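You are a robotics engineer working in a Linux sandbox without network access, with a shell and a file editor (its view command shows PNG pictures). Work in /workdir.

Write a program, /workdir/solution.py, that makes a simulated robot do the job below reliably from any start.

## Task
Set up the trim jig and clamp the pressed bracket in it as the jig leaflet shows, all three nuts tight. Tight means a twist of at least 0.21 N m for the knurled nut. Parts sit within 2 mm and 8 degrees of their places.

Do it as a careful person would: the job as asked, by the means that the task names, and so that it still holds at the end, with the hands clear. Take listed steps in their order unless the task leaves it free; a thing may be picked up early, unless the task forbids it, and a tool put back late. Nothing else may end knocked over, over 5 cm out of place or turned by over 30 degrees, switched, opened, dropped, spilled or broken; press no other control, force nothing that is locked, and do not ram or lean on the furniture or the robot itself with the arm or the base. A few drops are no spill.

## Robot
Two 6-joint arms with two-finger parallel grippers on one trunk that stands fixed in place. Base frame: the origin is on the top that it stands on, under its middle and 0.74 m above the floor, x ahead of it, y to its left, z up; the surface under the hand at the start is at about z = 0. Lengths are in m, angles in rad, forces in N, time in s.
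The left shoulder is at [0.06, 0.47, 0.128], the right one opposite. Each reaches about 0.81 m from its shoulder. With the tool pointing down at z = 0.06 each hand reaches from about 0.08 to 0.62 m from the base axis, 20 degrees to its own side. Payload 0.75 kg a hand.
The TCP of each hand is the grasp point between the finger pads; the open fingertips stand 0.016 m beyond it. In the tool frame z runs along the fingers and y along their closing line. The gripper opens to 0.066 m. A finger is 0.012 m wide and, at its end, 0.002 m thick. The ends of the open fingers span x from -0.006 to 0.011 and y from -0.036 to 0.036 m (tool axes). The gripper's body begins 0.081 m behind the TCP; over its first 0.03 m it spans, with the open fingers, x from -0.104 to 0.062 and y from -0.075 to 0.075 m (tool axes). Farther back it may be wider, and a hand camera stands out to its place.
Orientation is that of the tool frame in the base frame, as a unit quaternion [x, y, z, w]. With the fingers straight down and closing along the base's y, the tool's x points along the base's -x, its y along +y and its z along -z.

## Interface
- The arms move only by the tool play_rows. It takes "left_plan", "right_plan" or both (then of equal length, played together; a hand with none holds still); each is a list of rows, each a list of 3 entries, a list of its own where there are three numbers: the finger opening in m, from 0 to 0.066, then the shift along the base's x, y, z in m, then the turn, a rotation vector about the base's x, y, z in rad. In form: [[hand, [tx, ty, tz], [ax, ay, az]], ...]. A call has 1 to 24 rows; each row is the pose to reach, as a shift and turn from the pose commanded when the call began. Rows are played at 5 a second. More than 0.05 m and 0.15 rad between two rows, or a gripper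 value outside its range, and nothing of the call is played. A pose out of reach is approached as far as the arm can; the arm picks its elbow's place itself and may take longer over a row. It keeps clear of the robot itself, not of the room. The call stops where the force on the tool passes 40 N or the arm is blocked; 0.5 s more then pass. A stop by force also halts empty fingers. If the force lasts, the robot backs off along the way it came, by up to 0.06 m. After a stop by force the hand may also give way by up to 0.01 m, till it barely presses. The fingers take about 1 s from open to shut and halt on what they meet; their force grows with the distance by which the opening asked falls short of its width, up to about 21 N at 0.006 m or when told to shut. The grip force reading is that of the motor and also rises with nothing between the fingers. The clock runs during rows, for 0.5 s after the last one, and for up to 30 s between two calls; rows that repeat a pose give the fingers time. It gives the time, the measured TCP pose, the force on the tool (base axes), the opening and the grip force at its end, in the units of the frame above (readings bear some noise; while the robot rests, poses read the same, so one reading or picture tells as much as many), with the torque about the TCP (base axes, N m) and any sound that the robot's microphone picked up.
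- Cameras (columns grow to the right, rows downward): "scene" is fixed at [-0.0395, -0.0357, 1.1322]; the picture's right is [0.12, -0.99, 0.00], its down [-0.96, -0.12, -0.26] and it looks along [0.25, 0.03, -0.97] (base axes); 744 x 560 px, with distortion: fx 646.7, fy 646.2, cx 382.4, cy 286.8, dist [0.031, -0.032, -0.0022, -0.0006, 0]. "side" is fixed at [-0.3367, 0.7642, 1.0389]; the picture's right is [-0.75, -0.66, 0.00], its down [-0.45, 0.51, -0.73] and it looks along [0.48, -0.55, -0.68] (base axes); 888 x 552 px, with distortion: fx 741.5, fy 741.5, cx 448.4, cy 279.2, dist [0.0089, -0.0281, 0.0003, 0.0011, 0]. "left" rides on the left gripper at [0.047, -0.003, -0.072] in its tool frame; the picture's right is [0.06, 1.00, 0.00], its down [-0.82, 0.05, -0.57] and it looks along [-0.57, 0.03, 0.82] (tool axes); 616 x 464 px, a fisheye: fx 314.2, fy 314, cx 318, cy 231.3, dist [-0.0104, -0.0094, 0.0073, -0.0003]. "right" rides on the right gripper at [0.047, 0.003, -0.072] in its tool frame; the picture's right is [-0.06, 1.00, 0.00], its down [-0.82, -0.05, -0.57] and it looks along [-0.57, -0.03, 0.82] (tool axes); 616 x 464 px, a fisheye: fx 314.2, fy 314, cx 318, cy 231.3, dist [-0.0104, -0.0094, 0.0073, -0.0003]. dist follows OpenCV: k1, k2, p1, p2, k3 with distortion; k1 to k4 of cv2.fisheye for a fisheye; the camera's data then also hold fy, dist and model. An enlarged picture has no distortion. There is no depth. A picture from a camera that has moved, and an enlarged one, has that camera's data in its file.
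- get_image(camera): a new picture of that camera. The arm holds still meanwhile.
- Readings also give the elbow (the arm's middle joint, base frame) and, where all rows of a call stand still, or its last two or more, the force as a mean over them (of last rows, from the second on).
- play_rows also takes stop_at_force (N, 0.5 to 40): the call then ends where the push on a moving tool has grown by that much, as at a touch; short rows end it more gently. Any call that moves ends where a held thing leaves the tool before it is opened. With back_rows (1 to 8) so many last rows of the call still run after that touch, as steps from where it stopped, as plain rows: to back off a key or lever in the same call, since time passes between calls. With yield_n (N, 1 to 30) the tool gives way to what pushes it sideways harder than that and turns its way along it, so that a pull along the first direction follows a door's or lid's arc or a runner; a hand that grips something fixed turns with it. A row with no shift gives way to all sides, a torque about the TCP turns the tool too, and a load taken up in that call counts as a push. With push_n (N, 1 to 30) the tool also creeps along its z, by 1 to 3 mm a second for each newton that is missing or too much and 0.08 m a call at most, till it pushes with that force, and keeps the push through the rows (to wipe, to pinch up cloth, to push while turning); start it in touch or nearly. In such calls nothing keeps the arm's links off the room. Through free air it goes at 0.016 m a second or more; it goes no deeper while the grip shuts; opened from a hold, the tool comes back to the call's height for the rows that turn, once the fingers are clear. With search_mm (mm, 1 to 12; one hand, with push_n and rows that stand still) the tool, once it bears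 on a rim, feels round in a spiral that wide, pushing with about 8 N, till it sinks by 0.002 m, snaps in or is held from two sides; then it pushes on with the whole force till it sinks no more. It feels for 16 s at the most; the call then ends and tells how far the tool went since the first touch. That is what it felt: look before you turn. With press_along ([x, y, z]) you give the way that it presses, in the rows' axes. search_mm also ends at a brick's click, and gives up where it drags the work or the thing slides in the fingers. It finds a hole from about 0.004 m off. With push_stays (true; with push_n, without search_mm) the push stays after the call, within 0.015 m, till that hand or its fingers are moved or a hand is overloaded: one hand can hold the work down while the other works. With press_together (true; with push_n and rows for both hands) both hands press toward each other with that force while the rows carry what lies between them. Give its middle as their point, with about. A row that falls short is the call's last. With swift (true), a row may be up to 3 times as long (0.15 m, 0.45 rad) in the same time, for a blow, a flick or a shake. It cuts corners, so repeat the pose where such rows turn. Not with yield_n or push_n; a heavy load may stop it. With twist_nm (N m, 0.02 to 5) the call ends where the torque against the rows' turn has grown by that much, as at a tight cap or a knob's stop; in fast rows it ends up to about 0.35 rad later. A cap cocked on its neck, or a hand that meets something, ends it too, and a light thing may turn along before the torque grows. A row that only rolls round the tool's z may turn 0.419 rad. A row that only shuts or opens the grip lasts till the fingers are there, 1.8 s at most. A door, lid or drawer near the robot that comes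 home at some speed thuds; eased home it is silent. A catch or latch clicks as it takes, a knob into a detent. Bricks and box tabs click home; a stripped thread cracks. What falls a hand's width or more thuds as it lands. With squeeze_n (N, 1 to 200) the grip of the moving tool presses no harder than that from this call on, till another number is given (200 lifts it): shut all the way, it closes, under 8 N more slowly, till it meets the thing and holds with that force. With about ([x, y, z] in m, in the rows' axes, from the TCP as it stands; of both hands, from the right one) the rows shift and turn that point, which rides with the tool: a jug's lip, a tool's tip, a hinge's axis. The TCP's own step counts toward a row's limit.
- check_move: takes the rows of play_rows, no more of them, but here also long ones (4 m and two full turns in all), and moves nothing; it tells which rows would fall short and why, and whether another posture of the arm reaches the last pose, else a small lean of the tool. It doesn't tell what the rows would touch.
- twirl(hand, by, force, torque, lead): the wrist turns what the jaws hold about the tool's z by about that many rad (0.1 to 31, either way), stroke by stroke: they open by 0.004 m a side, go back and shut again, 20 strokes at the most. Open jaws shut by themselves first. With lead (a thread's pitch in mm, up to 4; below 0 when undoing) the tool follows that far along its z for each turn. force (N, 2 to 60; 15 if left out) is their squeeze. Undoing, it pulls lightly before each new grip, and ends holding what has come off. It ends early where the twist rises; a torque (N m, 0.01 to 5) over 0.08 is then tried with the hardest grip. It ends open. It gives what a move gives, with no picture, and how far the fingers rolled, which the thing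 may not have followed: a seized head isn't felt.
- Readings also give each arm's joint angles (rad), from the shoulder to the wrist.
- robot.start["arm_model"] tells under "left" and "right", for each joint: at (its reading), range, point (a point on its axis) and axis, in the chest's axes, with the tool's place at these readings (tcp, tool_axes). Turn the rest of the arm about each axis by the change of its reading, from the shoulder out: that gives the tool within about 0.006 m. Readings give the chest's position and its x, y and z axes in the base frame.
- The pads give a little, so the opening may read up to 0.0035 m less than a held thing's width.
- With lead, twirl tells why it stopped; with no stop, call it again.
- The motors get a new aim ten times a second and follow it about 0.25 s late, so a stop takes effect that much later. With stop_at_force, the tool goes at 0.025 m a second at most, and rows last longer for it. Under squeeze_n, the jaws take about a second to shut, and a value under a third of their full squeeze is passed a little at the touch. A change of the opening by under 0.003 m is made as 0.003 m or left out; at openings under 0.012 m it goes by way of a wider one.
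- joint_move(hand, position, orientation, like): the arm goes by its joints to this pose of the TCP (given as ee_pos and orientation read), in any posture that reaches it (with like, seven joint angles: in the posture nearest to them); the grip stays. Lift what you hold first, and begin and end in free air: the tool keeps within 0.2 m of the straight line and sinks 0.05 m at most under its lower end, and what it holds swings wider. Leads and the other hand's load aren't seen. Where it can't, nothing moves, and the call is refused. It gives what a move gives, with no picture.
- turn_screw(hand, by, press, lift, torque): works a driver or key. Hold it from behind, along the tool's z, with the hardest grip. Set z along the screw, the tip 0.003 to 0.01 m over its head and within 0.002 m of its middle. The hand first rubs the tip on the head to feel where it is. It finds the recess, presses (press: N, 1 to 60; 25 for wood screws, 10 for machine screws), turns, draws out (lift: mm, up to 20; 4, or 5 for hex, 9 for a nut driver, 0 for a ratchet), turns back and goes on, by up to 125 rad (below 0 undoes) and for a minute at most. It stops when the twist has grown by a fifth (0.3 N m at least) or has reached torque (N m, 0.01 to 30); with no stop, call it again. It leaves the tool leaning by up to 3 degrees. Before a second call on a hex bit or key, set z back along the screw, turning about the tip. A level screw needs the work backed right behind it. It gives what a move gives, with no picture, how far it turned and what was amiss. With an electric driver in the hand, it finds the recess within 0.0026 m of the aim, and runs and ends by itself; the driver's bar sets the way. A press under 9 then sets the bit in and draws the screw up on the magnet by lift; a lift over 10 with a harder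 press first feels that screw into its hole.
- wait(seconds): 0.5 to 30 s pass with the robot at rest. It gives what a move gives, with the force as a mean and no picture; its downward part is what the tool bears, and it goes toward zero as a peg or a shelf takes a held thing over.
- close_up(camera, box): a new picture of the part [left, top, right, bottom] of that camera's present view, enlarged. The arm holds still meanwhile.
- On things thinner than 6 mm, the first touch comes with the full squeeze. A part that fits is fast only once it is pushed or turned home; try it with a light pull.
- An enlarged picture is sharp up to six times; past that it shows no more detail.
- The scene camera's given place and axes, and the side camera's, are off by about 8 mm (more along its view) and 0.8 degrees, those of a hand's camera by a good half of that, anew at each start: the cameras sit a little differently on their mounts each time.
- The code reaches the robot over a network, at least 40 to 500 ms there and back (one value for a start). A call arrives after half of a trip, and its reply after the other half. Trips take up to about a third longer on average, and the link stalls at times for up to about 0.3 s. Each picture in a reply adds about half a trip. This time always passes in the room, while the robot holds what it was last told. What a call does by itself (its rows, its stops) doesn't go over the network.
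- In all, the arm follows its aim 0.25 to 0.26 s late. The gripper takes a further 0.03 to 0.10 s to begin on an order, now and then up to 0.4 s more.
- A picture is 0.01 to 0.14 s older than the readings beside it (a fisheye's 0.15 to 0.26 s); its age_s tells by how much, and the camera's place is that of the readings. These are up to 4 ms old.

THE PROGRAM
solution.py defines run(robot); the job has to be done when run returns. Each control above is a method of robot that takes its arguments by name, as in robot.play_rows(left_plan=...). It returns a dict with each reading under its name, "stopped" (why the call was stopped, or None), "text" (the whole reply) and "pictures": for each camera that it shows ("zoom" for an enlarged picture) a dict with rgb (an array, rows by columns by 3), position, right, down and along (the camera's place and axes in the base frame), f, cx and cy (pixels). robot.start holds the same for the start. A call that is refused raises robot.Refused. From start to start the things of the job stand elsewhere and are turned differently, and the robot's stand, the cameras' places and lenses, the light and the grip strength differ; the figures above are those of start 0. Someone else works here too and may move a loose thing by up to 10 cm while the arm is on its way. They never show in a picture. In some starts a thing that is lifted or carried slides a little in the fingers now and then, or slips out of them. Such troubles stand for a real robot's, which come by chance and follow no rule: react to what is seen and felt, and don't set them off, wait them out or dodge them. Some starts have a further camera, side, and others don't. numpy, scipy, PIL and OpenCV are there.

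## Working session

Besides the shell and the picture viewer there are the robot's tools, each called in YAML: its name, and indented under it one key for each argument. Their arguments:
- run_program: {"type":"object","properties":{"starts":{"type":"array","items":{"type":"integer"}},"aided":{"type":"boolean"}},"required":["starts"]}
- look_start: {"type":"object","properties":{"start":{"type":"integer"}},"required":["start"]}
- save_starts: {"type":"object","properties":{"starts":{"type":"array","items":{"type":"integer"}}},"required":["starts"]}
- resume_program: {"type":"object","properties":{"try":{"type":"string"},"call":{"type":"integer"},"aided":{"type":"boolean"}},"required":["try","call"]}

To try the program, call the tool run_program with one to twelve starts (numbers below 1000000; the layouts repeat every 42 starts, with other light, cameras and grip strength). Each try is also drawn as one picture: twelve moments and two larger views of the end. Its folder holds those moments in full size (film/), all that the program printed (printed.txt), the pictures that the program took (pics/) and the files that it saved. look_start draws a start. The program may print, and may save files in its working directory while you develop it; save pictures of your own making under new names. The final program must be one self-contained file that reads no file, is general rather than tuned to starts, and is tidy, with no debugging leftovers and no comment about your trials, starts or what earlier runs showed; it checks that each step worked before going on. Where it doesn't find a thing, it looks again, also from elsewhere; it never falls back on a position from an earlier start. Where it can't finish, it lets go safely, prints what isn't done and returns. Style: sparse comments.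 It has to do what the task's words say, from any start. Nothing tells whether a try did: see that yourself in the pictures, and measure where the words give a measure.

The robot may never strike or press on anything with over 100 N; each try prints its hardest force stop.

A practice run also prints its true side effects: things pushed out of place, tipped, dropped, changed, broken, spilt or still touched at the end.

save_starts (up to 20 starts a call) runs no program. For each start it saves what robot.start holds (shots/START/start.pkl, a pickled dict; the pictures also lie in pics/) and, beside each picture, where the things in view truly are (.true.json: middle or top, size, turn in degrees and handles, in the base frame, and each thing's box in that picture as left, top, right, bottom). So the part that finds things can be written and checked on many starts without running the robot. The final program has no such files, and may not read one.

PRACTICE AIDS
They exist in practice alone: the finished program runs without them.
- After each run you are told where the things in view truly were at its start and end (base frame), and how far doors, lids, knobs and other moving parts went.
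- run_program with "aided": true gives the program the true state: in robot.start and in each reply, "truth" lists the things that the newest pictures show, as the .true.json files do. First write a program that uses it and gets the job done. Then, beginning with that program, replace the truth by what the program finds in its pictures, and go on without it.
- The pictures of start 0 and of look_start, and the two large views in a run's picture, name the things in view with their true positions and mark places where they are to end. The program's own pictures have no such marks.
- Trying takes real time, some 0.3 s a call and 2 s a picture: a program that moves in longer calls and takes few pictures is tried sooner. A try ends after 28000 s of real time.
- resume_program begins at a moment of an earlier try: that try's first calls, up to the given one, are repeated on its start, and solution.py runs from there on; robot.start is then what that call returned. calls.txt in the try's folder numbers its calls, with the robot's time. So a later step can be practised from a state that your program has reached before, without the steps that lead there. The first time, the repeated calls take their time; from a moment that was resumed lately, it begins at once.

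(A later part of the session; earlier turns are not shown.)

```bash
cd /workdir; cat src/60_cell.py src/70_handle.py
```

```text
# ---------------------------------------------------------------- the robot at its table

# Offset from the plate's middle (x, y toward the arm's side, z), then the tool's yaw, pitch and roll.
CALIBRATION_POSES = [(0, 0.10, 0.22, 0, 0, 0), (0, 0.10, 0.16, -1.2, 0, 0), (0, 0.06, 0.14, 1.2, 0, 0),
                     (0, 0.06, 0.14, 2.6, 0, 0), (-0.04, 0, 0.135, 0, -0.5, 0), (0, 0.10, 0.135, 0, 0, 0.5),
                     (-0.03, 0.12, 0.135, -0.5, 0, -0.5), (0, 0.14, 0.18, 0.5, 0.2, 0), (0, 0.04, 0.18, -0.6, -0.3, 0.3)]
# Bearing from the shoulder toward the table's middle, distance, the tool's yaw and its backward lean.
SURVEY_POSES = [(44, 0.42, 90, 15), (62, 0.42, 90, 15), (80, 0.42, 90, 15), (60, 0.25, 0, 25), (25, 0.39, 0, 22),
                (5, 0.39, 0, 22), (15, 0.24, 0, 25), (8, 0.30, -90, 15), (33, 0.30, -90, 15), (58, 0.30, -90, 15),
                (83, 0.30, -90, 15)]


class Cell:
    """Moves the arms about and takes pictures with them."""

    def __init__(self, robot):
        self.robot = robot
        self.arms = [Arm(robot, 'left'), Arm(robot, 'right')]
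        self.world = World(self.arms)
        self.busy = None

    @staticmethod
    def home(arm):
        return arm.ik(pose(arm.base * (1, 1, 0) + (0.22, 0, 0.25), DOWN))[0]

    def travel(self, arm, q, opening=None, held=None, load=None):
        if self.busy not in (None, arm):
            other, self.busy = self.busy, None
            self.travel(other, self.home(other))
        self.busy = arm
        path = route(self.world, arm, arm.q, q, max(arm.opening, opening or 0), held, load=load)
        if path is None:
            raise Trouble('no free way for the %s arm' % arm.name)
        stopped = arm.follow(path, opening, rest=4)
        if stopped:
            raise Trouble('the %s arm was stopped: %s' % (arm.name, stopped))

    def look(self, arm):
        view = View(self.robot.get_image(camera=arm.name)['pictures'][arm.name], arm)
        arm.reading = view.reading
        return view

    def zoom(self, arm, points, margin=15):
        """An enlarged picture of these points."""
        lens = View(self.robot.start['pictures'][arm.name])
        uv = lens.project(np.reshape(points, (-1, 3)), arm.tool @ arm.mount)
        half = int(np.clip(np.ptp(uv, axis=0).max() / 2 + margin, 50, lens.size[1] / 2 - 1))
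        u, v = np.clip((uv.min(0) + uv.max(0)) / 2, half, lens.size - half).astype(int).tolist()
        reply = self.robot.close_up(camera=arm.name, box=[u - half, v - half, u + half, v + half])
        view = View(reply['pictures']['zoom'], arm)
        arm.reading = view.reading
        return view

    def look_around(self, p, distance=0.2):
        """Pictures of a place from several sides."""
        views = []
        for arm in sorted(self.arms, key=lambda arm: np.linalg.norm(arm.base - p)):
            bearing = np.arctan2(*(p - arm.base)[1::-1])
            for side in (-2.3, -0.8, 0.8, 2.3):
                options = [view_poses(arm, p, distance + extra, steepness, bearing + side * np.array([1, 0.8, 0.6]))
                           for extra in (0, 0.05) for steepness in (1.05, 1.3, 0.8, 1.5)]
                q, margin = arm.ik(np.concatenate(options))
                for option in q[margin > 0]:
                    if self.world.room(arm, option, OPEN)[0] > 0.015 and route(self.world, arm, arm.q, option, OPEN):
                        self.travel(arm, option, OPEN)
                        views.append(self.look(arm))
                        break
            if len(views) >= 3:
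                break
        return views

    def regain(self, arm):
        """After a mishap: lifts the hand into free air and sets its commanded pose anew."""
        q = raised(arm, arm.q, 0.05 if arm.tool[2, 3] < 0.12 else 0)
        if q is not None:
            arm.follow([q])
            with suppress(self.robot.Refused):
                arm.sync(q)

    def calibrate(self):
        for arm in self.arms:
            arm.sync(self.home(arm))
        score, plate = find_plate(View(self.robot.get_image(camera='scene')['pictures']['scene']))
        calibration, views = Calibration(self.arms, plate), []
        self.world.fixtures = {PLATE: plate, LEAFLET: plate @ at(180, 0)}
        for arm in self.arms:
            used = 0
            for dx, dy, z, yaw, pitch, roll in CALIBRATION_POSES:
                p = calibration.plate[:3, 3] + (dx, dy * arm.side, z)
                A = spin(2, np.arctan2(*(p - arm.base)[1::-1]))
                R = A @ spin(0, roll) @ spin(1, pitch) @ spin(2, yaw * arm.side) @ DOWN
                q, margin = arm.ik(pose(p - np.arange(0, 0.2, 0.01)[:, None] * A[:, 0], R))
                self.travel(arm, q[(margin > 0).argmax()])
                views.append(self.look(arm))
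                used += calibration.add(views[-1], 0.2 if used < 2 else 0.1)
                if used == 7:
                    break
            if used < 4:
                raise Trouble('the %s camera does not find the plate' % arm.name)
            views += self.survey(arm)
        self.world.fixtures[PLATE] = calibration.plate
        for view in views:
            view.update()
        for arm in self.arms:
            learn_tints(arm, [view for view in views if view.arm is arm], self.world.plate)
        return views

    def survey(self, arm, height=0.22):
        views = []
        for bearing, distance, yaw, lean in SURVEY_POSES:
            A = spin(2, np.radians(-arm.side * bearing))
            R = A @ spin(2, np.radians(-arm.side * yaw)) @ spin(1, np.radians(lean)) @ DOWN
            q, margin = arm.ik(pose(arm.base * (1, 1, 0) + A[:, 0] * distance + height * Z, R))
            if margin > 0 and self.world.room(arm, q, OPEN)[0] > 0.015:
                self.travel(arm, q, OPEN)
                views.append(self.look(arm))
        return views
# ---------------------------------------------------------------- picking, placing and screwing

SEEN = 0.42
PITCH = 1.25 * MM
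ROLL = 2.85
TIGHT, TIGHT_AIM = 0.25, 0.34
FEELS = [(0, 0), (2.5, 0), (-2.5, 0), (0, 2), (0, -2)]
NUT_HOLD = Hold((0, 0, 11.5), (0, 6.5), 0, 27.5)


def above(T):
    return shifted(T, LIFT * way_in(T))


class Handler(Cell):
    """Takes parts, sets them down and turns the nuts."""

    def relocate(self, arm, part, lean=None):
        """Measures the part's pose anew from where the hand is."""
        kind, upright = part.kind, abs(part.T[2, 2])
        lean = lean or (0.004 if min(upright, 1 - upright) < 1e-3 else 0.08)
        view = self.zoom(arm, apply(part.T, kind.skin))
        T, found_edges = fit(kind.shape, part.T, [view], [2 * MM, 2 * MM, 1.2 * MM, lean, lean, 0.05], self.world.things(part))
        note('relocate', view, kind.shape, T, found_edges, (apply(T, kind.centre) - apply(part.T, kind.centre)) / MM, np.degrees(angle(T[:3, 2], part.T[:3, 2])))
        if found_edges < SEEN:
            raise Lost(part, part.middle)
        part.T = T

    def grasp(self, arm, target, width):
        """Comes down on a part from above and shuts the fingers on it."""
        opening = arm.opening
        stopped = arm.follow(arm.line(shifted(target, 1.5 * MM * way_in(target))), rest=2)
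        note('landed', arm.miss(target, (0, 0, 0)) / MM, str(stopped))
        if not stopped and np.linalg.norm(arm.miss(target, (0, 0, 0))[:3]) < 8 * MM:
            arm.settle(target, across=1.4 * MM, along=1.4 * MM, lean=0.03, tries=4)
        if np.linalg.norm(arm.miss(target, (0, 0, 0))[:3]) > 4 * MM:
            raise Trouble('the hand does not get to the part')
        arm.grip(0.0)
        note('gripped', arm.miss(target, (0, 0, 0)) / MM, arm.width / MM)
        if not arm.holds(width):
            arm.grip(opening)
            raise Trouble('the fingers missed the part')

    def pick(self, part, stance):
        """Lifts a part, and returns the hold that the hand has got."""
        arm, hold = stance.arm, stance.hold
        part.T = part.T @ stance.symmetry
        self.travel(arm, arm.ik(above(stance.tool))[0], stance.opening)
        self.relocate(arm, part)
        target = part.T @ hold.G
        self.grasp(arm, target, hold.width)
        off = inv(target) @ arm.tool
        arm.load = part.kind.mass
        arm.follow(arm.line(above(target)))
        return hold.at(hold.G @ twist(np.r_[off[:3, 3] * (1, 0, 1), turn_of(off[:3, :3]) * Y]))

    def measure_hold(self, view, kind, hold):
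        """The hold as the picture shows it; the part may have slid or swung between the pads."""
        pad = pose((3.5 * MM, 0, 7 * MM))
        slips = sorted(product((0, -1, 1), repeat=3), key=lambda slip: np.abs(slip).sum())
        best = (0.0, None)
        for x, z, swing in slips:
            guess = view.tool @ pad @ twist(np.array([7 * MM * x, 0, 5 * MM * z, 0, 0.3 * swing, 0])) @ inv(hold.G @ pad)
            T, found_edges = fit(kind.shape, guess, [view], [2 * MM, 0.4 * MM, 1.5 * MM, 0.015, 0.1, 0.015], axes=view.tool[:3, :3])
            best = max(best, (found_edges, T), key=lambda b: b[0])
            if best[0] > 0.55:
                break
        G = inv(best[1]) @ view.tool
        note('held', view, kind.shape, best[1], best[0], (apply(inv(G), kind.centre) - apply(inv(hold.G), kind.centre)) / MM, np.degrees(turn_of((inv(G) @ hold.G)[:3, :3])))
        return hold.at(G) if best[0] > 0.3 else hold

    def put(self, part, hold, stance):
        """Tries to bring a held part to its place. Returns whether it is there, and the hold as it now is."""
        arm, place, kind = stance.arm, stance.place, part.kind
        self.travel(arm, arm.ik(shifted(stance.tool, LIFT * Z))[0], held=part, load=apply(inv(hold.G), kind.skin))
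        around = place.T[:3, 3] + circle(0, 0, 12, 40, 8)[:, :3]
        view = self.zoom(arm, np.vstack([apply(arm.tool @ inv(hold.G), kind.skin), around]))
        hold = self.measure_hold(view, kind, hold)
        target = place.T @ stance.symmetry @ hold.G
        if np.abs(target - stance.tool)[:3].max(0) @ (0, 0, 1, 20) > 0.25:
            return False, hold
        if place.fixture:
            known = self.world.fixtures[place.fixture]
            others = [thing for thing in self.world.things(part) if thing[0] is not place.fixture]
            seen, found_edges = fit(place.fixture, known, [view], [1.2 * MM, 1.2 * MM, 0.7 * MM, 0.002, 0.002, 0.002],
                                    others + [(kind.shape, view.tool @ inv(hold.G))])
            note('fixture', view, place.fixture, seen, found_edges, ((seen @ inv(known) @ place.T)[:3, 3] - place.T[:3, 3]) / MM)
            if found_edges > SEEN:
                target = seen @ inv(known) @ target
        tip = inv(hold.G)[:3, 3]
        if place.depth:
            offset = self.enter(arm, shifted(target, place.depth * Z), tip, kind)
            if offset is None:
                return False, hold
            target = shifted(target, offset)
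        else:
            arm.follow(arm.line(shifted(target, 3 * MM * Z)))
        arm.follow(arm.line(target), push=None if kind is WASHERS and place.depth else -2.5 * Z)
        note('pushed', arm.miss(target, tip) / MM)
        return not place.depth or arm.miss(target, tip)[2] > -2.5 * MM, hold

    def enter(self, arm, entry, tip, kind):
        """Finds a hole with the held part's tip, or a stud or pins with its holes. Returns where, if it does."""
        slant = arm.jacobian(arm.ik(entry)[0], apply(entry, tip))[:3, 1]
        poised = shifted(entry, 4.2 * MM * slant / slant[2] - 1.2 * MM * Z)
        stopped = arm.follow(arm.line(shifted(poised, MM * Z)), rest=2)
        across = unit(entry[:3, 1] * (1, 1, 0))
        for x, y in FEELS:
            if stopped or arm.width < 3 * MM:
                break
            offset = (x * np.cross(across, Z) + y * across) * MM
            arm.settle(shifted(poised, offset), tip, across=1.3 * MM, along=2 * MM,
                       lean=min(0.03, 1.6 * MM / kind.shape.radius), tries=5)
            note('settled', arm.miss(shifted(poised, offset), tip) / MM, x, y)
            if np.linalg.norm(arm.miss(shifted(poised, offset), tip)[:3]) > 5 * MM:
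                break
            stopped = arm.dip(1.5 * MM - arm.miss(entry, tip)[2], tip, 5.0)
            note('entered', arm.miss(entry, tip) / MM)
            if arm.miss(entry, tip)[2] > 2.8 * MM:
                return offset
        return None

    def let_go(self, part, stance):
        """Opens the hand, withdraws it and looks where the part has come to rest."""
        arm, place, kind = stance.arm, stance.place, part.kind
        arm.load = 0.0
        arm.grip(stance.opening)
        fall = kind.short if kind is WASHERS and place.seat is not None else 0
        part.T = shifted(place.T @ stance.symmetry, -fall * Z)
        if arm.follow(arm.line(above(arm.tool)), rest=4):
            raise Lost(part, part.middle)
        self.relocate(arm, part, lean=0.04)
        self.world.note_seat(part)
        if part.seat is None:
            part.T = levelled(kind, part.T, self.world.without(part))

    def screw(self, nut):
        """Runs a nut down its stud, stroke by stroke, or tightens one that is down."""
        seat = self.world.plate @ NUTS.seats[nut.seat]
        gape = NUT_HOLD.width + 0.013

        def joints(arm, p, roll):
            facing = flat(*p[:2], np.arctan2(*(p - arm.base)[1::-1]), p[2])
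            q, margin = arm.ik(facing @ NUT_HOLD.G)
            return np.r_[q[:5], roll], margin

        arm = max(self.arms, key=lambda arm: min(joints(arm, seat[:3, 3] + LIFT * Z, 0)[1], 0.3) + 0.05 * (arm is self.busy))
        self.travel(arm, joints(arm, nut.T[:3, 3] + LIFT * Z, -ROLL)[0], gape)
        self.relocate(arm, nut, lean=0.04)
        p = nut.T[:3, 3].copy()
        self.grasp(arm, arm.fk(joints(arm, p, -ROLL)[0]), NUT_HOLD.width)
        if p[2] > seat[2, 3] + 0.6 * NUTS.short:
            arm.dip(0.0, (0, 0, 0), 4.0)
        tight = p[2] < seat[2, 3] + 1.5 * MM and self.tighten(arm)
        for _ in range(0 if tight else 9):
            start = arm.q[5]
            stopped = arm.roll(ROLL, twist_nm=0.12)
            note('stroke', arm.q[5], arm.torque[2], arm.miss(arm.fk(joints(arm, p, arm.q[5])[0]), (0, 0, 0)) / MM, str(stopped)[:20])
            p[2] = max(p[2] - (arm.q[5] - start) * PITCH / (2 * np.pi), seat[2, 3])
            if stopped:
                break
            arm.drags.append(arm.torque[2])
            arm.grip(gape)
            arm.roll(-ROLL)
            arm.settle(arm.fk(joints(arm, p, -ROLL)[0]), across=1.2 * MM, along=2 * MM, lean=0.035, tries=4)
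            arm.grip(0.0)
            if not arm.holds(NUT_HOLD.width):
                break
        arm.grip(gape)
        note('opened', arm.miss(arm.fk(joints(arm, p, arm.q[5])[0]), (0, 0, 0)) / MM)
        arm.follow(arm.line(above(arm.tool)), rest=4)
        note('lifted', arm.miss(arm.fk(joints(arm, p, arm.q[5])[0]), (0, 0, 0)) / MM)
        if arm.lost:
            arm.sync(arm.q)
        nut.T = pose(p)
        self.relocate(arm, nut, lean=0.04)
        nut.tight = tight and nut.T[2, 3] < seat[2, 3] + 2 * MM
        self.world.note_seat(nut)

    @staticmethod
    def tighten(arm):
        """Turns the held nut on in small steps. Returns whether it resists as a tight one does."""
        start, twists = arm.q[5], [0.0]
        for step in np.arange(0.06, 0.9, 0.08):
            arm.roll(start + step)
            twists.append(arm.torque[2] - np.median(arm.drags))
            slipping = twists[-1] < max(twists) - 0.1 and sorted(twists)[-2] > TIGHT
            if min(twists[-2:]) > TIGHT_AIM or slipping or (step > 0.4 and max(twists) < 0.08):
                break
        note('tighten', np.array(twists))
        return sorted(twists)[-2] > TIGHT
```

```bash
cd /workdir; cat src/80_job.py src/42_kinds.py
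```

```text
# ---------------------------------------------------------------- the job

SURE, LIKELY, DOUBTFUL = 1.18, 1.08, 0.85


class Job(Handler):
    def __init__(self, robot):
        super().__init__(robot)
        self.shunned = []

    def take_in(self, found, close=False):
        """Adds finds to the world. Doubtful ones are first looked at from nearby."""
        world = self.world
        for merit, kind, T in found:
            part = Part(kind, T)
            known = any(other.kind.shape.distance(apply(inv(other.T), [part.middle]))[0] < MM for other in world.parts)
            if known or merit < DOUBTFUL or not world.missing(kind):
                continue
            note('find', kind.name, merit, part.middle / MM, np.degrees(angle(T[:3, 2], Z)))
            if merit > (LIKELY if close else SURE):
                world.note_seat(part)
                world.parts.append(part)
            elif not close:
                self.search_near(kind, part.middle, 0.03 + kind.shape.radius, close=True)

    def search_near(self, kind, p, reach, close=False):
        views = self.look_around(p, 0.2 if kind is not BRACKETS else 0.25)
        self.take_in(find_parts([kind], views, self.world, p[:2] - reach, p[:2] + reach), close)

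    def search(self, kind, p=None):
        """Looks for the missing parts of a kind: near p, then all over the table, then over the jig."""
        world = self.world
        if p is not None:
            self.search_near(kind, np.r_[p[:2], 0.02], 0.13 + kind.shape.radius)
        for height in (0.2, 0.15):
            if world.missing(kind):
                views = [view for arm in self.arms for view in self.survey(arm, height)]
                self.take_in(find_parts([kind], views + self.look_around(world.plate[:3, 3], 0.25), world))

    def plan_for(self, part, goals, held=None):
        """A direct transfer if there is a good one, else the best way over other places."""
        direct = plan(self.world, self.arms, part, goals, (), held, self.shunned)
        if direct[0] < 2.3:
            return direct
        return plan(self.world, self.arms, part, goals, stopovers(self.world, part), held, self.shunned)

    def transfer(self, part, goals, first, stance):
        """Picks a part and sets it down as planned, or as is then best if it has shifted in the hand."""
        arm = first.arm
        note('--', part.kind.name, desc(first), desc(stance))
        self.shunned.append((arm, first.tool))
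        hold = self.pick(part, first)
        self.shunned.pop()
        for attempt in range(9):
            there = False
            try:
                if arm.width > 3 * MM:
                    there, hold = self.put(part, hold, stance)
            except Trouble as trouble:
                print('Setting the %s down: %s.' % (part.kind.name, trouble))
                self.shunned.append((arm, stance.tool))
            if arm.width < 3 * MM:
                raise Lost(part, arm.tool[:3, 3])
            if there:
                return self.let_go(part, stance)
            self.regain(arm)
            if attempt >= 1:
                self.shunned.append((arm, stance.tool))
            aside = [place for place in stopovers(self.world, part) if not place.fixture] + [Place(part.T, 2.0)]
            transfers = attempt < 5 and self.plan_for(part, goals, (arm, hold))[1]
            transfers = transfers or plan(self.world, self.arms, part, aside, (), (arm, hold), self.shunned)[1]
            stance = transfers[0][1] if transfers else stance
            note('replanned', desc(stance))
        raise Trouble('the %s cannot be set down' % part.kind.name)

    def move_aside(self, part):
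        """Takes a part that is in the way to a free place. Returns whether there was a way to."""
        goals = [place for place in stopovers(self.world, part)
                 if place.fixture is not PLATE and np.linalg.norm(place.T[:3, 3] - part.middle) > 0.06]
        transfers = plan(self.world, self.arms, part, goals, (), None, self.shunned)[1]
        if transfers:
            self.transfer(part, goals, *transfers[0])
        return bool(transfers)

    def advance(self, kind):
        """One move toward having all parts of this kind in their seats."""
        world = self.world
        parts, goals = world.loose(kind), seats_for(world, kind)
        if kind is BRACKETS:
            for part in world.loose():
                over = (np.abs(apply(inv(world.plate), part.middle)[:2]) < PLATE.box[1, :2]).all()
                if over and part.kind is not kind and self.move_aside(part):
                    return
        plans = [(*plan(world, self.arms, part, goals, (), None, self.shunned), part) for part in parts]
        if min(cost for cost, _, _ in plans) > 2.3:
            plans = [(*self.plan_for(part, goals), part) for part in parts]
        _, transfers, part = min(plans, key=lambda p: p[0])
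        if transfers:
            return self.transfer(part, goals, *transfers[0])
        for part in parts:
            if self.make_way(part, goals):
                return
        raise Lost(part, part.middle)

    def make_way(self, part, goals):
        """Moves aside a loose neighbour that keeps a part from its goals. Returns whether there was one."""
        world = self.world
        spots = np.array([part.middle] + [goal.T[:3, 3] for goal in goals])
        distances = {other: np.linalg.norm(spots - other.middle, axis=1).min() for other in world.loose() if other is not part}
        near = sorted((other for other in distances if distances[other] < 0.12 + part.kind.shape.radius), key=distances.get)
        for others in [[other] for other in near[:4]] + [near] * (len(near) > 1):
            cleared = world.without(*others)
            if plan(cleared, self.arms, part, goals, stopovers(cleared, part))[1] and any(map(self.move_aside, others)):
                return True
        return False

    def install(self, kind):
        """Seats all parts of a kind, recovering from mishaps on the way."""
        world = self.world
        for _ in range(8 + 6 * len(kind.seats)):
            slack = [part for part in world.parts if part.kind is NUTS and part.seat is not None and not part.tight]
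            try:
                if kind is NUTS and slack:
                    self.screw(slack[0])
                elif not world.free_seats(kind):
                    return
                elif world.loose(kind):
                    self.advance(kind)
                else:
                    self.search(kind)
                    if not world.loose(kind) and world.free_seats(kind):
                        break
            except (Trouble, self.robot.Refused) as trouble:
                print('Recovering: %s.' % trouble)
                note('TROUBLE', str(trouble), self.busy.reply['stopped'] or '')
                self.recover(trouble)
        raise Trouble('not every %s could be put in its place' % kind.name)

    def free_hand(self):
        """Lets go of whatever the working hand has, from low down, and lifts the hand clear."""
        arm = self.busy
        if arm.opening == 0 and arm.width > 3 * MM and arm.load:
            with suppress(Trouble):
                arm.follow(arm.line(shifted(arm.tool, (0.01 - arm.tool[2, 3]) * Z)), stop_at_force=8)
        arm.load = 0.0
        if arm.opening == 0:
            arm.grip(min(arm.width + 0.014, OPEN))
        self.regain(arm)

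    def recover(self, trouble):
        self.free_hand()
        if isinstance(trouble, Lost):
            self.world.parts.remove(trouble.part)
            with suppress(Trouble):
                self.search(trouble.part.kind, trouble.p)

    def do(self):
        world = self.world
        views = self.calibrate()
        find_fixtures(views, world)
        self.take_in(find_parts([BRACKETS], views, world, high=(TABLE_HIGH[0], world.plate[1, 3] - 0.15)))
        self.take_in(find_parts(PEGS + [NUTS], views, world))
        for kind in ORDER:
            if world.missing(kind):
                self.search(kind)
        for kind in ORDER:
            self.install(kind)

    def leave(self):
        if self.busy:
            if self.busy.opening == 0 or self.busy.lost:
                self.free_hand()
            self.travel(self.busy, self.home(self.busy))

    def undone(self):
        tasks = ['%d x %s to be seated' % (n, kind.name) for kind in ORDER if (n := len(self.world.free_seats(kind)))]
        slack = len(NUTS.seats) - sum(part.tight for part in self.world.parts)
        return tasks + ['%d x nut to be tightened' % slack] * bool(slack)


def run(robot):
    job = Job(robot)
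    try:
        job.do()
    except (Trouble, robot.Refused) as trouble:
        print('Stopping: %s.' % trouble)
    with suppress(Trouble, robot.Refused):
        job.leave()
    undone = job.undone()
    print('Not done: %s.' % ', '.join(undone) if undone else 'The bracket is clamped and all three nuts are tight.')
# ---------------------------------------------------------------- the kinds of parts

class Hold:
    """A way to hold a part: the pads' point (tool x, z) lies on the part's point; all in mm and degrees."""

    def __init__(self, point, pad, pitch, width, cost=0.0, frame=np.eye(3), final=True):
        R = frame @ spin(1, -np.radians(pitch)) @ DOWN
        self.G = pose((np.array(point) - R @ (pad[0], 0, pad[1])) * MM, R)
        self.width, self.cost, self.final = width * MM, cost, final

    def at(self, G):
        hold = copy(self)
        hold.G = G
        return hold


PITCHES = (0, 15, -15, 28, -28, 40, -40, 50, -50, 62, -62, 76, -76, 90, -90, 110, -110, 130, -130)
END_ON = (-15, -28, -40)  # the camera looks along the part and sees its lean poorly
ENDWISE = spin(0, np.pi / 2)


def peg_holds(width, length, heights):
    holds = [Hold((0, 0, height), pad, pitch, width, cost + extra + 0.2 * (pitch in END_ON), final=abs(pitch) < 65)
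             for height, cost in heights for pad, extra in (((3.5, 7), 0), ((4.5, 10.5), 0.08)) for pitch in PITCHES]
    holds += [Hold((0, 0, 6), (4.5, 12.5), pitch, 11.8, 0.9, final=False) for pitch in (90, -90, 70, -70, 110, -110)]
    if length < 50:
        holds.append(Hold((0, 0, length / 2), (4, 9), 0, length, 0.8, ENDWISE, False))
    return holds


def bar_holds(points, pad, width, frame):
    return [Hold(point, pad, pitch, width, cost + abs(pitch) / 150, frame @ spin(2, yaw))
            for point, cost in points for yaw in (0, np.pi) for pitch in PITCHES[:7]]


class Kind:
    """A kind of part. Its seats are given in the plate's frame. It slides into them over the depth, and is let go
    short of them by so much (all in mm)."""

    def __init__(self, name, shape, colour, mass, seats, depth, holds, flips=False, short=0):
        self.name, self.shape, self.colour, self.mass = name, shape, colour, mass
        self.seats = [at(*seat[:3]) @ flat(0, 0, np.radians(seat[3]) if seat[3:] else 0) for seat in seats]
        self.depth, self.short, self.holds = depth * MM, short * MM, holds
        self.round = isinstance(shape.solids[0][0], Turned)
        self.symmetries = pose(R=spin(2, np.arange(24 if self.round else 1) * np.pi / 12))
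        if flips:
            over = pose(shape.middle * (0, 0, 2), spin(0, np.pi))
            self.symmetries = np.concatenate([self.symmetries, over @ self.symmetries])
        step = max(shape.radius / 25, 0.8 * MM)
        grid = np.stack(np.meshgrid(*(np.arange(a + step / 2, b, step) for a, b in shape.box.T)), -1).reshape(-1, 3)
        self.body = grid[shape.distance(grid) < 0]
        self.centre = self.body.mean(0) * ((0, 0, 1) if self.round else 1)
        lines = shape.edges(X)[:, :3]
        if self.round:
            lines = np.vstack([lines @ spin(2, a) for a in np.arange(4) * np.pi / 4])
        self.skin = lines[np.unique(np.floor(lines / (4 * MM)), axis=0, return_index=True)[1]]


RESTS = Kind('rest button', REST, 'black', 0.07, [(32, 0, 6), (-32, 96, 6), (-32, -96, 6)], 12,
             peg_holds(22, 32, [(24.5, 0), (28, 0.2), (20, 0.1)]))
PINS = Kind('locating pin', PIN, 'brass', 0.08, [(32, 96, 6), (32, -96, 6)], 12,
            peg_holds(22, 46, [(24.5, 0), (28, 0.2), (20, 0.1)]))
HEELS = Kind('heel post', HEEL, 'blue', 0.07, [(96, 0, 6), (-96, 96, 6), (-96, -96, 6)], 12,
             peg_holds(22, 40, [(26, 0), (30, 0.2), (20, 0.1)]))
GUIDES = Kind('guide post', GUIDE, 'red', 0.06, [(0, 128, 6), (0, -128, 6)], 12,
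              peg_holds(20.7, 72, [(38, 0), (50, 0.1), (26, 0.1)]))
BRACKETS = Kind('bracket', BRACKET, 'grey', 0.25, [(0, 0, 38)], 14,
                bar_holds([((0, 0, 18), 0), ((0, 20, 18), 0.5), ((0, -20, 18), 0.5)], (3.5, 7), 40, spin(2, np.pi / 2)))
STRAPS = Kind('strap', STRAP, 'grey', 0.06, [(x, y, 41, 180 * (x > 0)) for x, y in STUDS], 25.7,
              bar_holds([((-5, 0, 5), 0), ((-20, 0, 5), 0.3), ((10, 0, 5), 0.3)], (4.5, 12.5), 24, np.eye(3)), True)
WASHERS = Kind('washer', WASHER, 'grey', 0.01, [(x, y, 51) for x, y in STUDS], 15.7,
               [Hold((0, 0, 2), (4.5, z), pitch, 24, cost + abs(pitch) / 150)
                for z, cost in ((11, 0), (14.7, 0.4)) for pitch in PITCHES[:7]], True, short=3)
NUTS = Kind('nut', NUT, 'brass', 0.04, [(x, y, 55) for x, y in STUDS], 11.7,
            [Hold((0, 0, 11.5), pad, pitch, 27.5, cost, final=abs(pitch) < 65)
             for pad, cost in (((3.5, 7), 0), ((4.5, 11), 0.08)) for pitch in PITCHES]
            + [Hold((0, 0, 8.5), (4, 9), 0, 17, 0.8, ENDWISE, False)], short=7.4)
PEGS = [RESTS, PINS, HEELS, GUIDES]
ORDER = PEGS + [BRACKETS, STRAPS, WASHERS, NUTS]
```

```bash
cd /workdir; cat src/40_world.py src/50_plan.py
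```

```text
# ---------------------------------------------------------------- the room, and moving in it

FAR = 0.025


def shell(low, high, step):
    """Points on the faces of a box."""
    grid = np.stack(np.meshgrid(*(np.linspace(a, b, int(np.ceil((b - a) / step)) + 1) for a, b in zip(low, high))), -1)
    grid = grid.reshape(-1, len(low))
    return grid[(np.isclose(grid, low) | np.isclose(grid, high)).any(1)]


def finger_points():
    points = []
    for z in np.array([16, 13, 10, 6, 1, -5, -12, -20, -29, -39, -50, -62, -74]) * MM:
        x0, x1, y0, y1 = (np.interp(z, FINGER[:, 0], column) for column in FINGER.T[1:])
        step = 3.5 * MM + (16 * MM - z) / 9
        points.append(np.c_[(ring := shell((x0, y0), (x1, y1), step)), np.full(len(ring), z)])
    return np.vstack(points)


FINGER_POINTS = finger_points()
BODY_POINTS = np.vstack([shell((-36, -75, -108), (36, 75, -78), 15), shell((-110, -26, -138), (-36, 26, -93), 15),
                         shell((36, -18, -95), (63, 18, -71), 13)]) * MM


def hand_points(opening):
    """Points on the hand in the tool frame, and the room that each needs beyond what a fingertip needs."""
    finger = FINGER_POINTS + Y * opening / 2
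    points = np.vstack([finger, finger * (1, -1, 1), BODY_POINTS])
    return points, np.clip(-0.07 * points[:, 2], 0, 6 * MM)


class Part:
    def __init__(self, kind, T):
        self.kind, self.T, self.seat, self.tight = kind, T, None, False

    @property
    def middle(self):
        return apply(self.T, self.kind.shape.middle)


class World:
    """What is known to stand where."""

    def __init__(self, arms):
        self.robot_body = [(MAST, pose())] + [(SHOULDER, pose(arm.base * (1, 1, 0))) for arm in arms]
        self.fixtures = {PLATE: np.eye(4)}
        self.parts = []
        self.right_wall, self.far_wall = -0.60, 0.72

    @property
    def plate(self):
        return self.fixtures[PLATE]

    def loose(self, kind=None):
        return [part for part in self.parts if part.seat is None and kind in (None, part.kind)]

    def missing(self, kind):
        return len(kind.seats) - sum(part.kind is kind for part in self.parts)

    def free_seats(self, kind):
        taken = [part.seat for part in self.parts if part.kind is kind]
        return {i: self.plate @ T for i, T in enumerate(kind.seats) if i not in taken}

    def note_seat(self, part):
        """Notes in which seat the part sits, if in any. A nut counts as seated once it is on its stud."""
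        kind, part.seat = part.kind, None
        marks = kind.shape.box * (0, 0, 1) if kind.round else kind.skin
        for i, seat in self.free_seats(kind).items():
            for T in seat @ kind.symmetries[::24 if kind.round else 1]:
                off = apply(part.T, marks) - apply(T, marks)
                rise = off[:, 2] - (np.clip(off[0, 2], 0, kind.short) if kind is NUTS else 0)
                if np.linalg.norm(off[:, :2], axis=1).max() < 2.8 * MM and np.abs(rise - 0.4 * MM).max() < 2 * MM:
                    part.seat, part.T = i, shifted(seat, (off[0, 2] - rise[0]) * Z)
                    return

    def without(self, *parts):
        world = copy(self)
        world.parts = [other for other in self.parts if other not in parts]
        return world

    def things(self, *without):
        return (self.robot_body + list(self.fixtures.items())
                + [(part.kind.shape, part.T) for part in self.parts if part not in without])

    def gaps(self, P, *without):
        """Distance from each point to the nearest thing, cut off at FAR."""
        gap = np.minimum(P[..., 2], FAR)
        low, high = (f(P.reshape(-1, 3), 0) for f in (np.min, np.max))
        for shape, T in self.things(*without):
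            middle, half = apply(T, shape.middle), np.abs(T[:3, :3]) @ (shape.box[1] - shape.middle) + FAR
            if (middle + half < low).any() or (middle - half > high).any():
                continue
            near = P[..., 2] < middle[2] + half[2]
            for k in (0, 1):
                near &= np.abs(P[..., k] - middle[k]) < half[k]
            if near.any():
                gap[near] = np.minimum(gap[near], shape.distance(apply(inv(T), P[near]), FAR))
        return gap

    def room(self, arm, q, opening, *without, load=None):
        """The least clearance of the arm, and of points that it carries, at each set of joint angles."""
        _, fore, tool = arm.links(np.atleast_2d(q))
        points, need = hand_points(opening)
        if load is not None:
            points, need = np.vstack([points, load]), np.r_[need, np.zeros(len(load))]
        P = points @ np.swapaxes(tool[:, :3, :3], 1, 2) + tool[:, None, :3, 3]
        gap = self.gaps(P, *without)
        gap = np.minimum(gap, np.minimum(P[..., 1] - self.right_wall, self.far_wall - P[..., 0]))
        gap = np.minimum(gap, SHOULDER_GUARD.distance(P - arm.base * (1, 1, 0), FAR))
        gap = np.where(gap < FAR, gap - need, FAR).min(1)
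        links = np.concatenate([T[:, None, :3, 3] + T[:, None, :3, 2] * along[:, None] for T, along in
                                ((tool, np.linspace(-0.13, -0.22, 5)), (fore, np.linspace(0.1, 0.3, 8)))], 1)
        ball = np.vstack([np.eye(3), -np.eye(3)]) * 0.03
        wide = self.gaps(links[:, :, None] + ball, *without).min((1, 2))
        return np.minimum(gap, np.where(wide < FAR, wide - 0.012, FAR))


def resampled(path, arm):
    """Joint angles along a path of waypoints, close enough together to check for collisions."""
    out = []
    for a, b in zip(path, path[1:]):
        sweep = np.abs(b - a) @ np.array([0.55, 0.55, 0.45, 0.25, 0.25, 0.12])
        out.append(np.linspace(a, b, int(sweep / 0.015) + 2))
    return np.vstack(out)


def raised(arm, q, rise):
    """Joint angles with the hand higher up, and drawn in where the reach asks for it."""
    T = arm.fk(q)
    inward = unit((arm.base - T[:3, 3]) * (1, 1, 0))
    options, margin = arm.ik(shifted(T, rise * Z + np.linspace(0, rise, 6)[:, None] * inward))
    return options[(margin > 0).argmax()] if (margin > 0).any() else None


def route(world, arm, start, goal, opening, *without, load=None):
    """Waypoints from start to goal with the most room, or None."""
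    ends = world.room(arm, np.array([start, goal]), opening, *without, load=load)
    high = lambda q: np.r_[q[0], arm.ik(pose(arm.base * (1, 1, 0) + (0.27, 0, 0.26), DOWN))[0][1:5], q[5]]
    best = (-np.inf, None)
    for level, home in ((0, 0), (0.11, 0), (0.14, 0), (0.18, 0), (0.23, 0), (0.18, 1), (0.23, 1)):
        a, b = (raised(arm, q, max(level - arm.fk(q)[2, 3], 0)) if level else q for q in (start, goal))
        if a is None or b is None:
            continue
        path = [start, a] + [high(a), high(b)] * home + [b, goal]
        points = resampled(path, arm)
        tcp = arm.fk(points)[:, :3, 3]
        wanted = np.minimum(0.018, np.minimum(*(end + 0.25 * np.linalg.norm(tcp - tcp[i], axis=1) - 3 * MM
                                                for end, i in zip(ends, (0, -1)))))
        room = world.room(arm, points, opening, *without, load=load)
        spare = (room - wanted).min()
        if spare > best[0] and room.min() > min(ends.min(), 4 * MM) - 2 * MM:
            best = spare, [q for q, before in zip(path[1:], path) if np.abs(q - before).max() > 1e-3] or [goal]
        if best[0] >= 0:
            break
    return best[1]


def view_poses(arm, point, distance, steepness, headings):
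    """Tool poses from which the camera sees the point, clear of the fingers, from these directions."""
    R = spin(2, headings) @ spin(1, steepness + 0.38 - np.pi / 2) @ DOWN
    sight = spin(2, headings) @ np.array([np.cos(steepness), 0, -np.sin(steepness)])
    return pose(point - distance * sight - R @ arm.mount[:3, 3], R)
# ---------------------------------------------------------------- planning how a part gets to its seat

LIFT = 0.045
GAPES = (15 * MM, 7 * MM)


class Place:
    """A pose for a part. One on a fixture is reached by sliding down over the depth."""

    def __init__(self, T, cost=0.0, fixture=None, depth=0.0, seat=None):
        self.T, self.cost, self.fixture, self.depth, self.seat = T, cost, fixture, depth, seat


class Stance:
    """How an arm holds a part at a place."""

    def __init__(self, arm, hold, place, symmetry, opening):
        self.arm, self.hold, self.place, self.symmetry, self.opening = arm, hold, place, symmetry, opening
        self.tool = place.T @ symmetry @ hold.G


def way_in(T):
    """The direction from which open fingers come to pose(s) T: as nearly from above as they can."""
    return unit(Z - T[..., 2:3, 1] * T[..., :3, 1])


def reach_costs(arm, T):
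    """The cost of working at tool poses T, as far as the arm alone goes."""
    margin = np.minimum(arm.ik(T)[1], arm.ik(shifted(T, LIFT * way_in(T)))[1] + 0.03)
    tilt = np.arccos(np.clip(-T[..., 2, 2], -1, 1))
    cost = 0.3 * tilt ** 2 + 0.5 * ramp(margin, 0.25, 0) ** 2 + np.abs(T[..., 2, 1])
    return np.where((margin > 0) & (tilt < 1.15) & (np.abs(T[..., 2, 1]) < 0.6), cost, np.inf)


def room_costs(world, arm, T, width, *without):
    """The cost of the narrowness at tool poses T and above them, and the best opening for each."""
    poses = shifted(T[:, None], np.array([0, 0.3, 1])[:, None] * LIFT * way_in(T)[:, None])
    q = arm.ik(poses)[0].reshape(-1, 6)
    costs, openings = np.full(len(T), np.inf), np.zeros(len(T))
    shut = world.room(arm, q[::3], width, *without)
    for gape, extra in zip(GAPES, (0, 0.25)):
        if costs.min() > extra + 0.1:
            opening = min(width + gape, OPEN)
            room = np.minimum(shut, world.room(arm, q, opening, *without).reshape(len(T), -1).min(1))
            cost = np.where(room > 0.6 * MM, extra + 0.8 * ramp(room, 0.009, 0) ** 2, np.inf)
            openings[cost < costs], costs = opening, np.minimum(cost, costs)
    return costs, openings


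def is_free(world, part, T, margin):
    """Whether the other loose parts leave room for the part at pose T and above it."""
    P = apply(T, part.kind.skin) + np.arange(0.003, LIFT, 0.007)[:, None, None] * Z
    return all(other.kind.shape.distance(apply(inv(other.T), P)).min() > margin for other in world.parts
               if other is not part and other.seat is None and np.linalg.norm(other.middle - T[:3, 3]) < 0.25)


def seats_for(world, kind):
    """The places at which parts of this kind are still to be let go."""
    return [Place(shifted(T, kind.short * Z), 0, PLATE, kind.depth - kind.short, i) for i, T in world.free_seats(kind).items()]


def table_spots(world, part, count):
    """Free spots on the table: spread out, roomy and near the middle."""
    P = level_grid((0.13, -0.4), (0.52, 0.45), 0.0, 0.01).reshape(-1, 3)
    reach = np.linalg.norm((part.kind.skin - part.kind.centre)[:, :2], axis=1).max()
    around = np.vstack([circle(0, 0, 12, r / MM, 12)[:, :3] for r in np.linspace(0.01, reach + 0.028, 4)])
    room = world.gaps(P[:, None] + around, part).min(1)
    worth = np.where(room > 3 * MM, room * 10 - np.abs(P[:, 1] - 0.01), -np.inf)
    spots = []
    while len(spots) < count and worth.max() > -np.inf:
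        spots.append(P[worth.argmax()])
        worth[np.linalg.norm(P - spots[-1], axis=1) < 0.06 + 0.025 * len(spots)] = -np.inf
    return spots


def stopovers(world, part):
    """Places where the part can be set down and taken anew."""
    kind, places = part.kind, []
    if kind in PEGS:
        wanted = [tuple(np.round(T[:2, 3] / MM)) for peg in PEGS for T in peg.seats]
        holes = [(PLATE, at(*xy, 6), 0.3) for xy in HOLES if xy not in wanted]
        holes += [(RACK, at(*xy, 7), 0.1) for xy in RACK_HOLES if RACK in world.fixtures]
        places += [Place(world.fixtures[fixture] @ T, cost, fixture, kind.depth) for fixture, T, cost in holes]
    for p in table_spots(world, part, 6):
        for yaw in np.arange(8) * np.pi / 4:
            if kind not in PEGS and (yaw == 0 or not kind.round):
                places.append(Place(flat(*p[:2], yaw), 0.1))
            if kind in PEGS or kind is NUTS:
                R = spin(2, yaw) @ spin(1, np.pi / 2)
                places.append(Place(pose(p + kind.shape.box[1, 0] * Z - R @ kind.centre, R), 0.6))
    return [place for place in places if is_free(world, part, place.T, 4 * MM)]


def plan(world, arms, part, goals, stops=(), held=None, shunned=()):
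    """The cheapest transfers, as pairs of stances, that bring a part to one of the goals, and their cost.

    held is the arm and hold where the part is in a hand already. Collisions are checked only where it matters."""
    kind = part.kind
    goals = [goal for goal in goals if is_free(world, part, goal.T, 1.5 * MM)]
    if not goals or not (held or is_free(world, part, part.T, -1.5 * MM)):
        return np.inf, None
    places = [Place(part.T), *stops, *goals]
    holds = ([held[1]] if held else []) + kind.holds
    grips = [(arm, hold) for arm in arms for hold in holds]
    tools = np.array([place.T for place in places])[:, None, None] @ kind.symmetries @ np.array([h.G for h in holds])[:, None]
    costs = np.concatenate([reach_costs(arm, tools) for arm in arms], 1)
    for i, place in enumerate(places):
        if place.seat is not None:
            costs[i, [not hold.final for _, hold in grips]] = np.inf
    for arm, T in shunned:
        alike = np.abs(tools - T).max((-2, -1)) < 0.3
        alike &= np.linalg.norm(tools[..., :3, 3] - T[:3, 3], axis=-1) < 0.012
        costs[:, arms.index(arm) * len(holds):][:, :len(holds)] += 0.7 * alike
    checked = {}
    if held:
        costs[0] = np.inf
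        costs[0, grips.index(held), 0], checked[0, grips.index(held)] = 0, np.zeros(len(kind.symmetries))
    fixed = np.array([hold.cost + 1 for _, hold in grips])
    extra = np.array([place.cost for place in places])
    while True:
        least = costs.min(2)
        ways = least[:, None] + least[None] + fixed
        step = ways.min(2) + extra
        step[len(places) - len(goals):] = step[:, 0] = np.inf
        total, paths = step[0], [[0, i] for i in range(len(places))]
        for _ in range(3 * bool(stops)):
            via = (total[:, None] + step).argmin(0)
            longer = total[via] + step[via, np.arange(len(places))]
            paths = [paths[v] + [i] if longer[i] < total[i] else paths[i] for i, v in enumerate(via)]
            total = np.minimum(total, longer)
        goal = len(places) - len(goals) + total[-len(goals):].argmin()
        if total[goal] == np.inf:
            return np.inf, None
        used = [(i, ways[a, b].argmin()) for a, b in zip(paths[goal], paths[goal][1:]) for i in (a, b)]
        unchecked = [key for key in used if key not in checked]
        if not unchecked:
            break
        for i, g in unchecked[:1] + [key for key in unchecked[1:] if key[0] == goal]:
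            (arm, hold), possible = grips[g], np.isfinite(costs[i, g])
            checked[i, g] = np.zeros(len(possible))
            narrow, checked[i, g][possible] = room_costs(world, arm, tools[i, g % len(holds), possible], hold.width, part)
            costs[i, g, possible] += narrow
    stances = [Stance(*grips[g], places[i], kind.symmetries[k := costs[i, g].argmin()], checked[i, g][k]) for i, g in used]
    return total[goal], list(zip(stances[::2], stances[1::2]))
```

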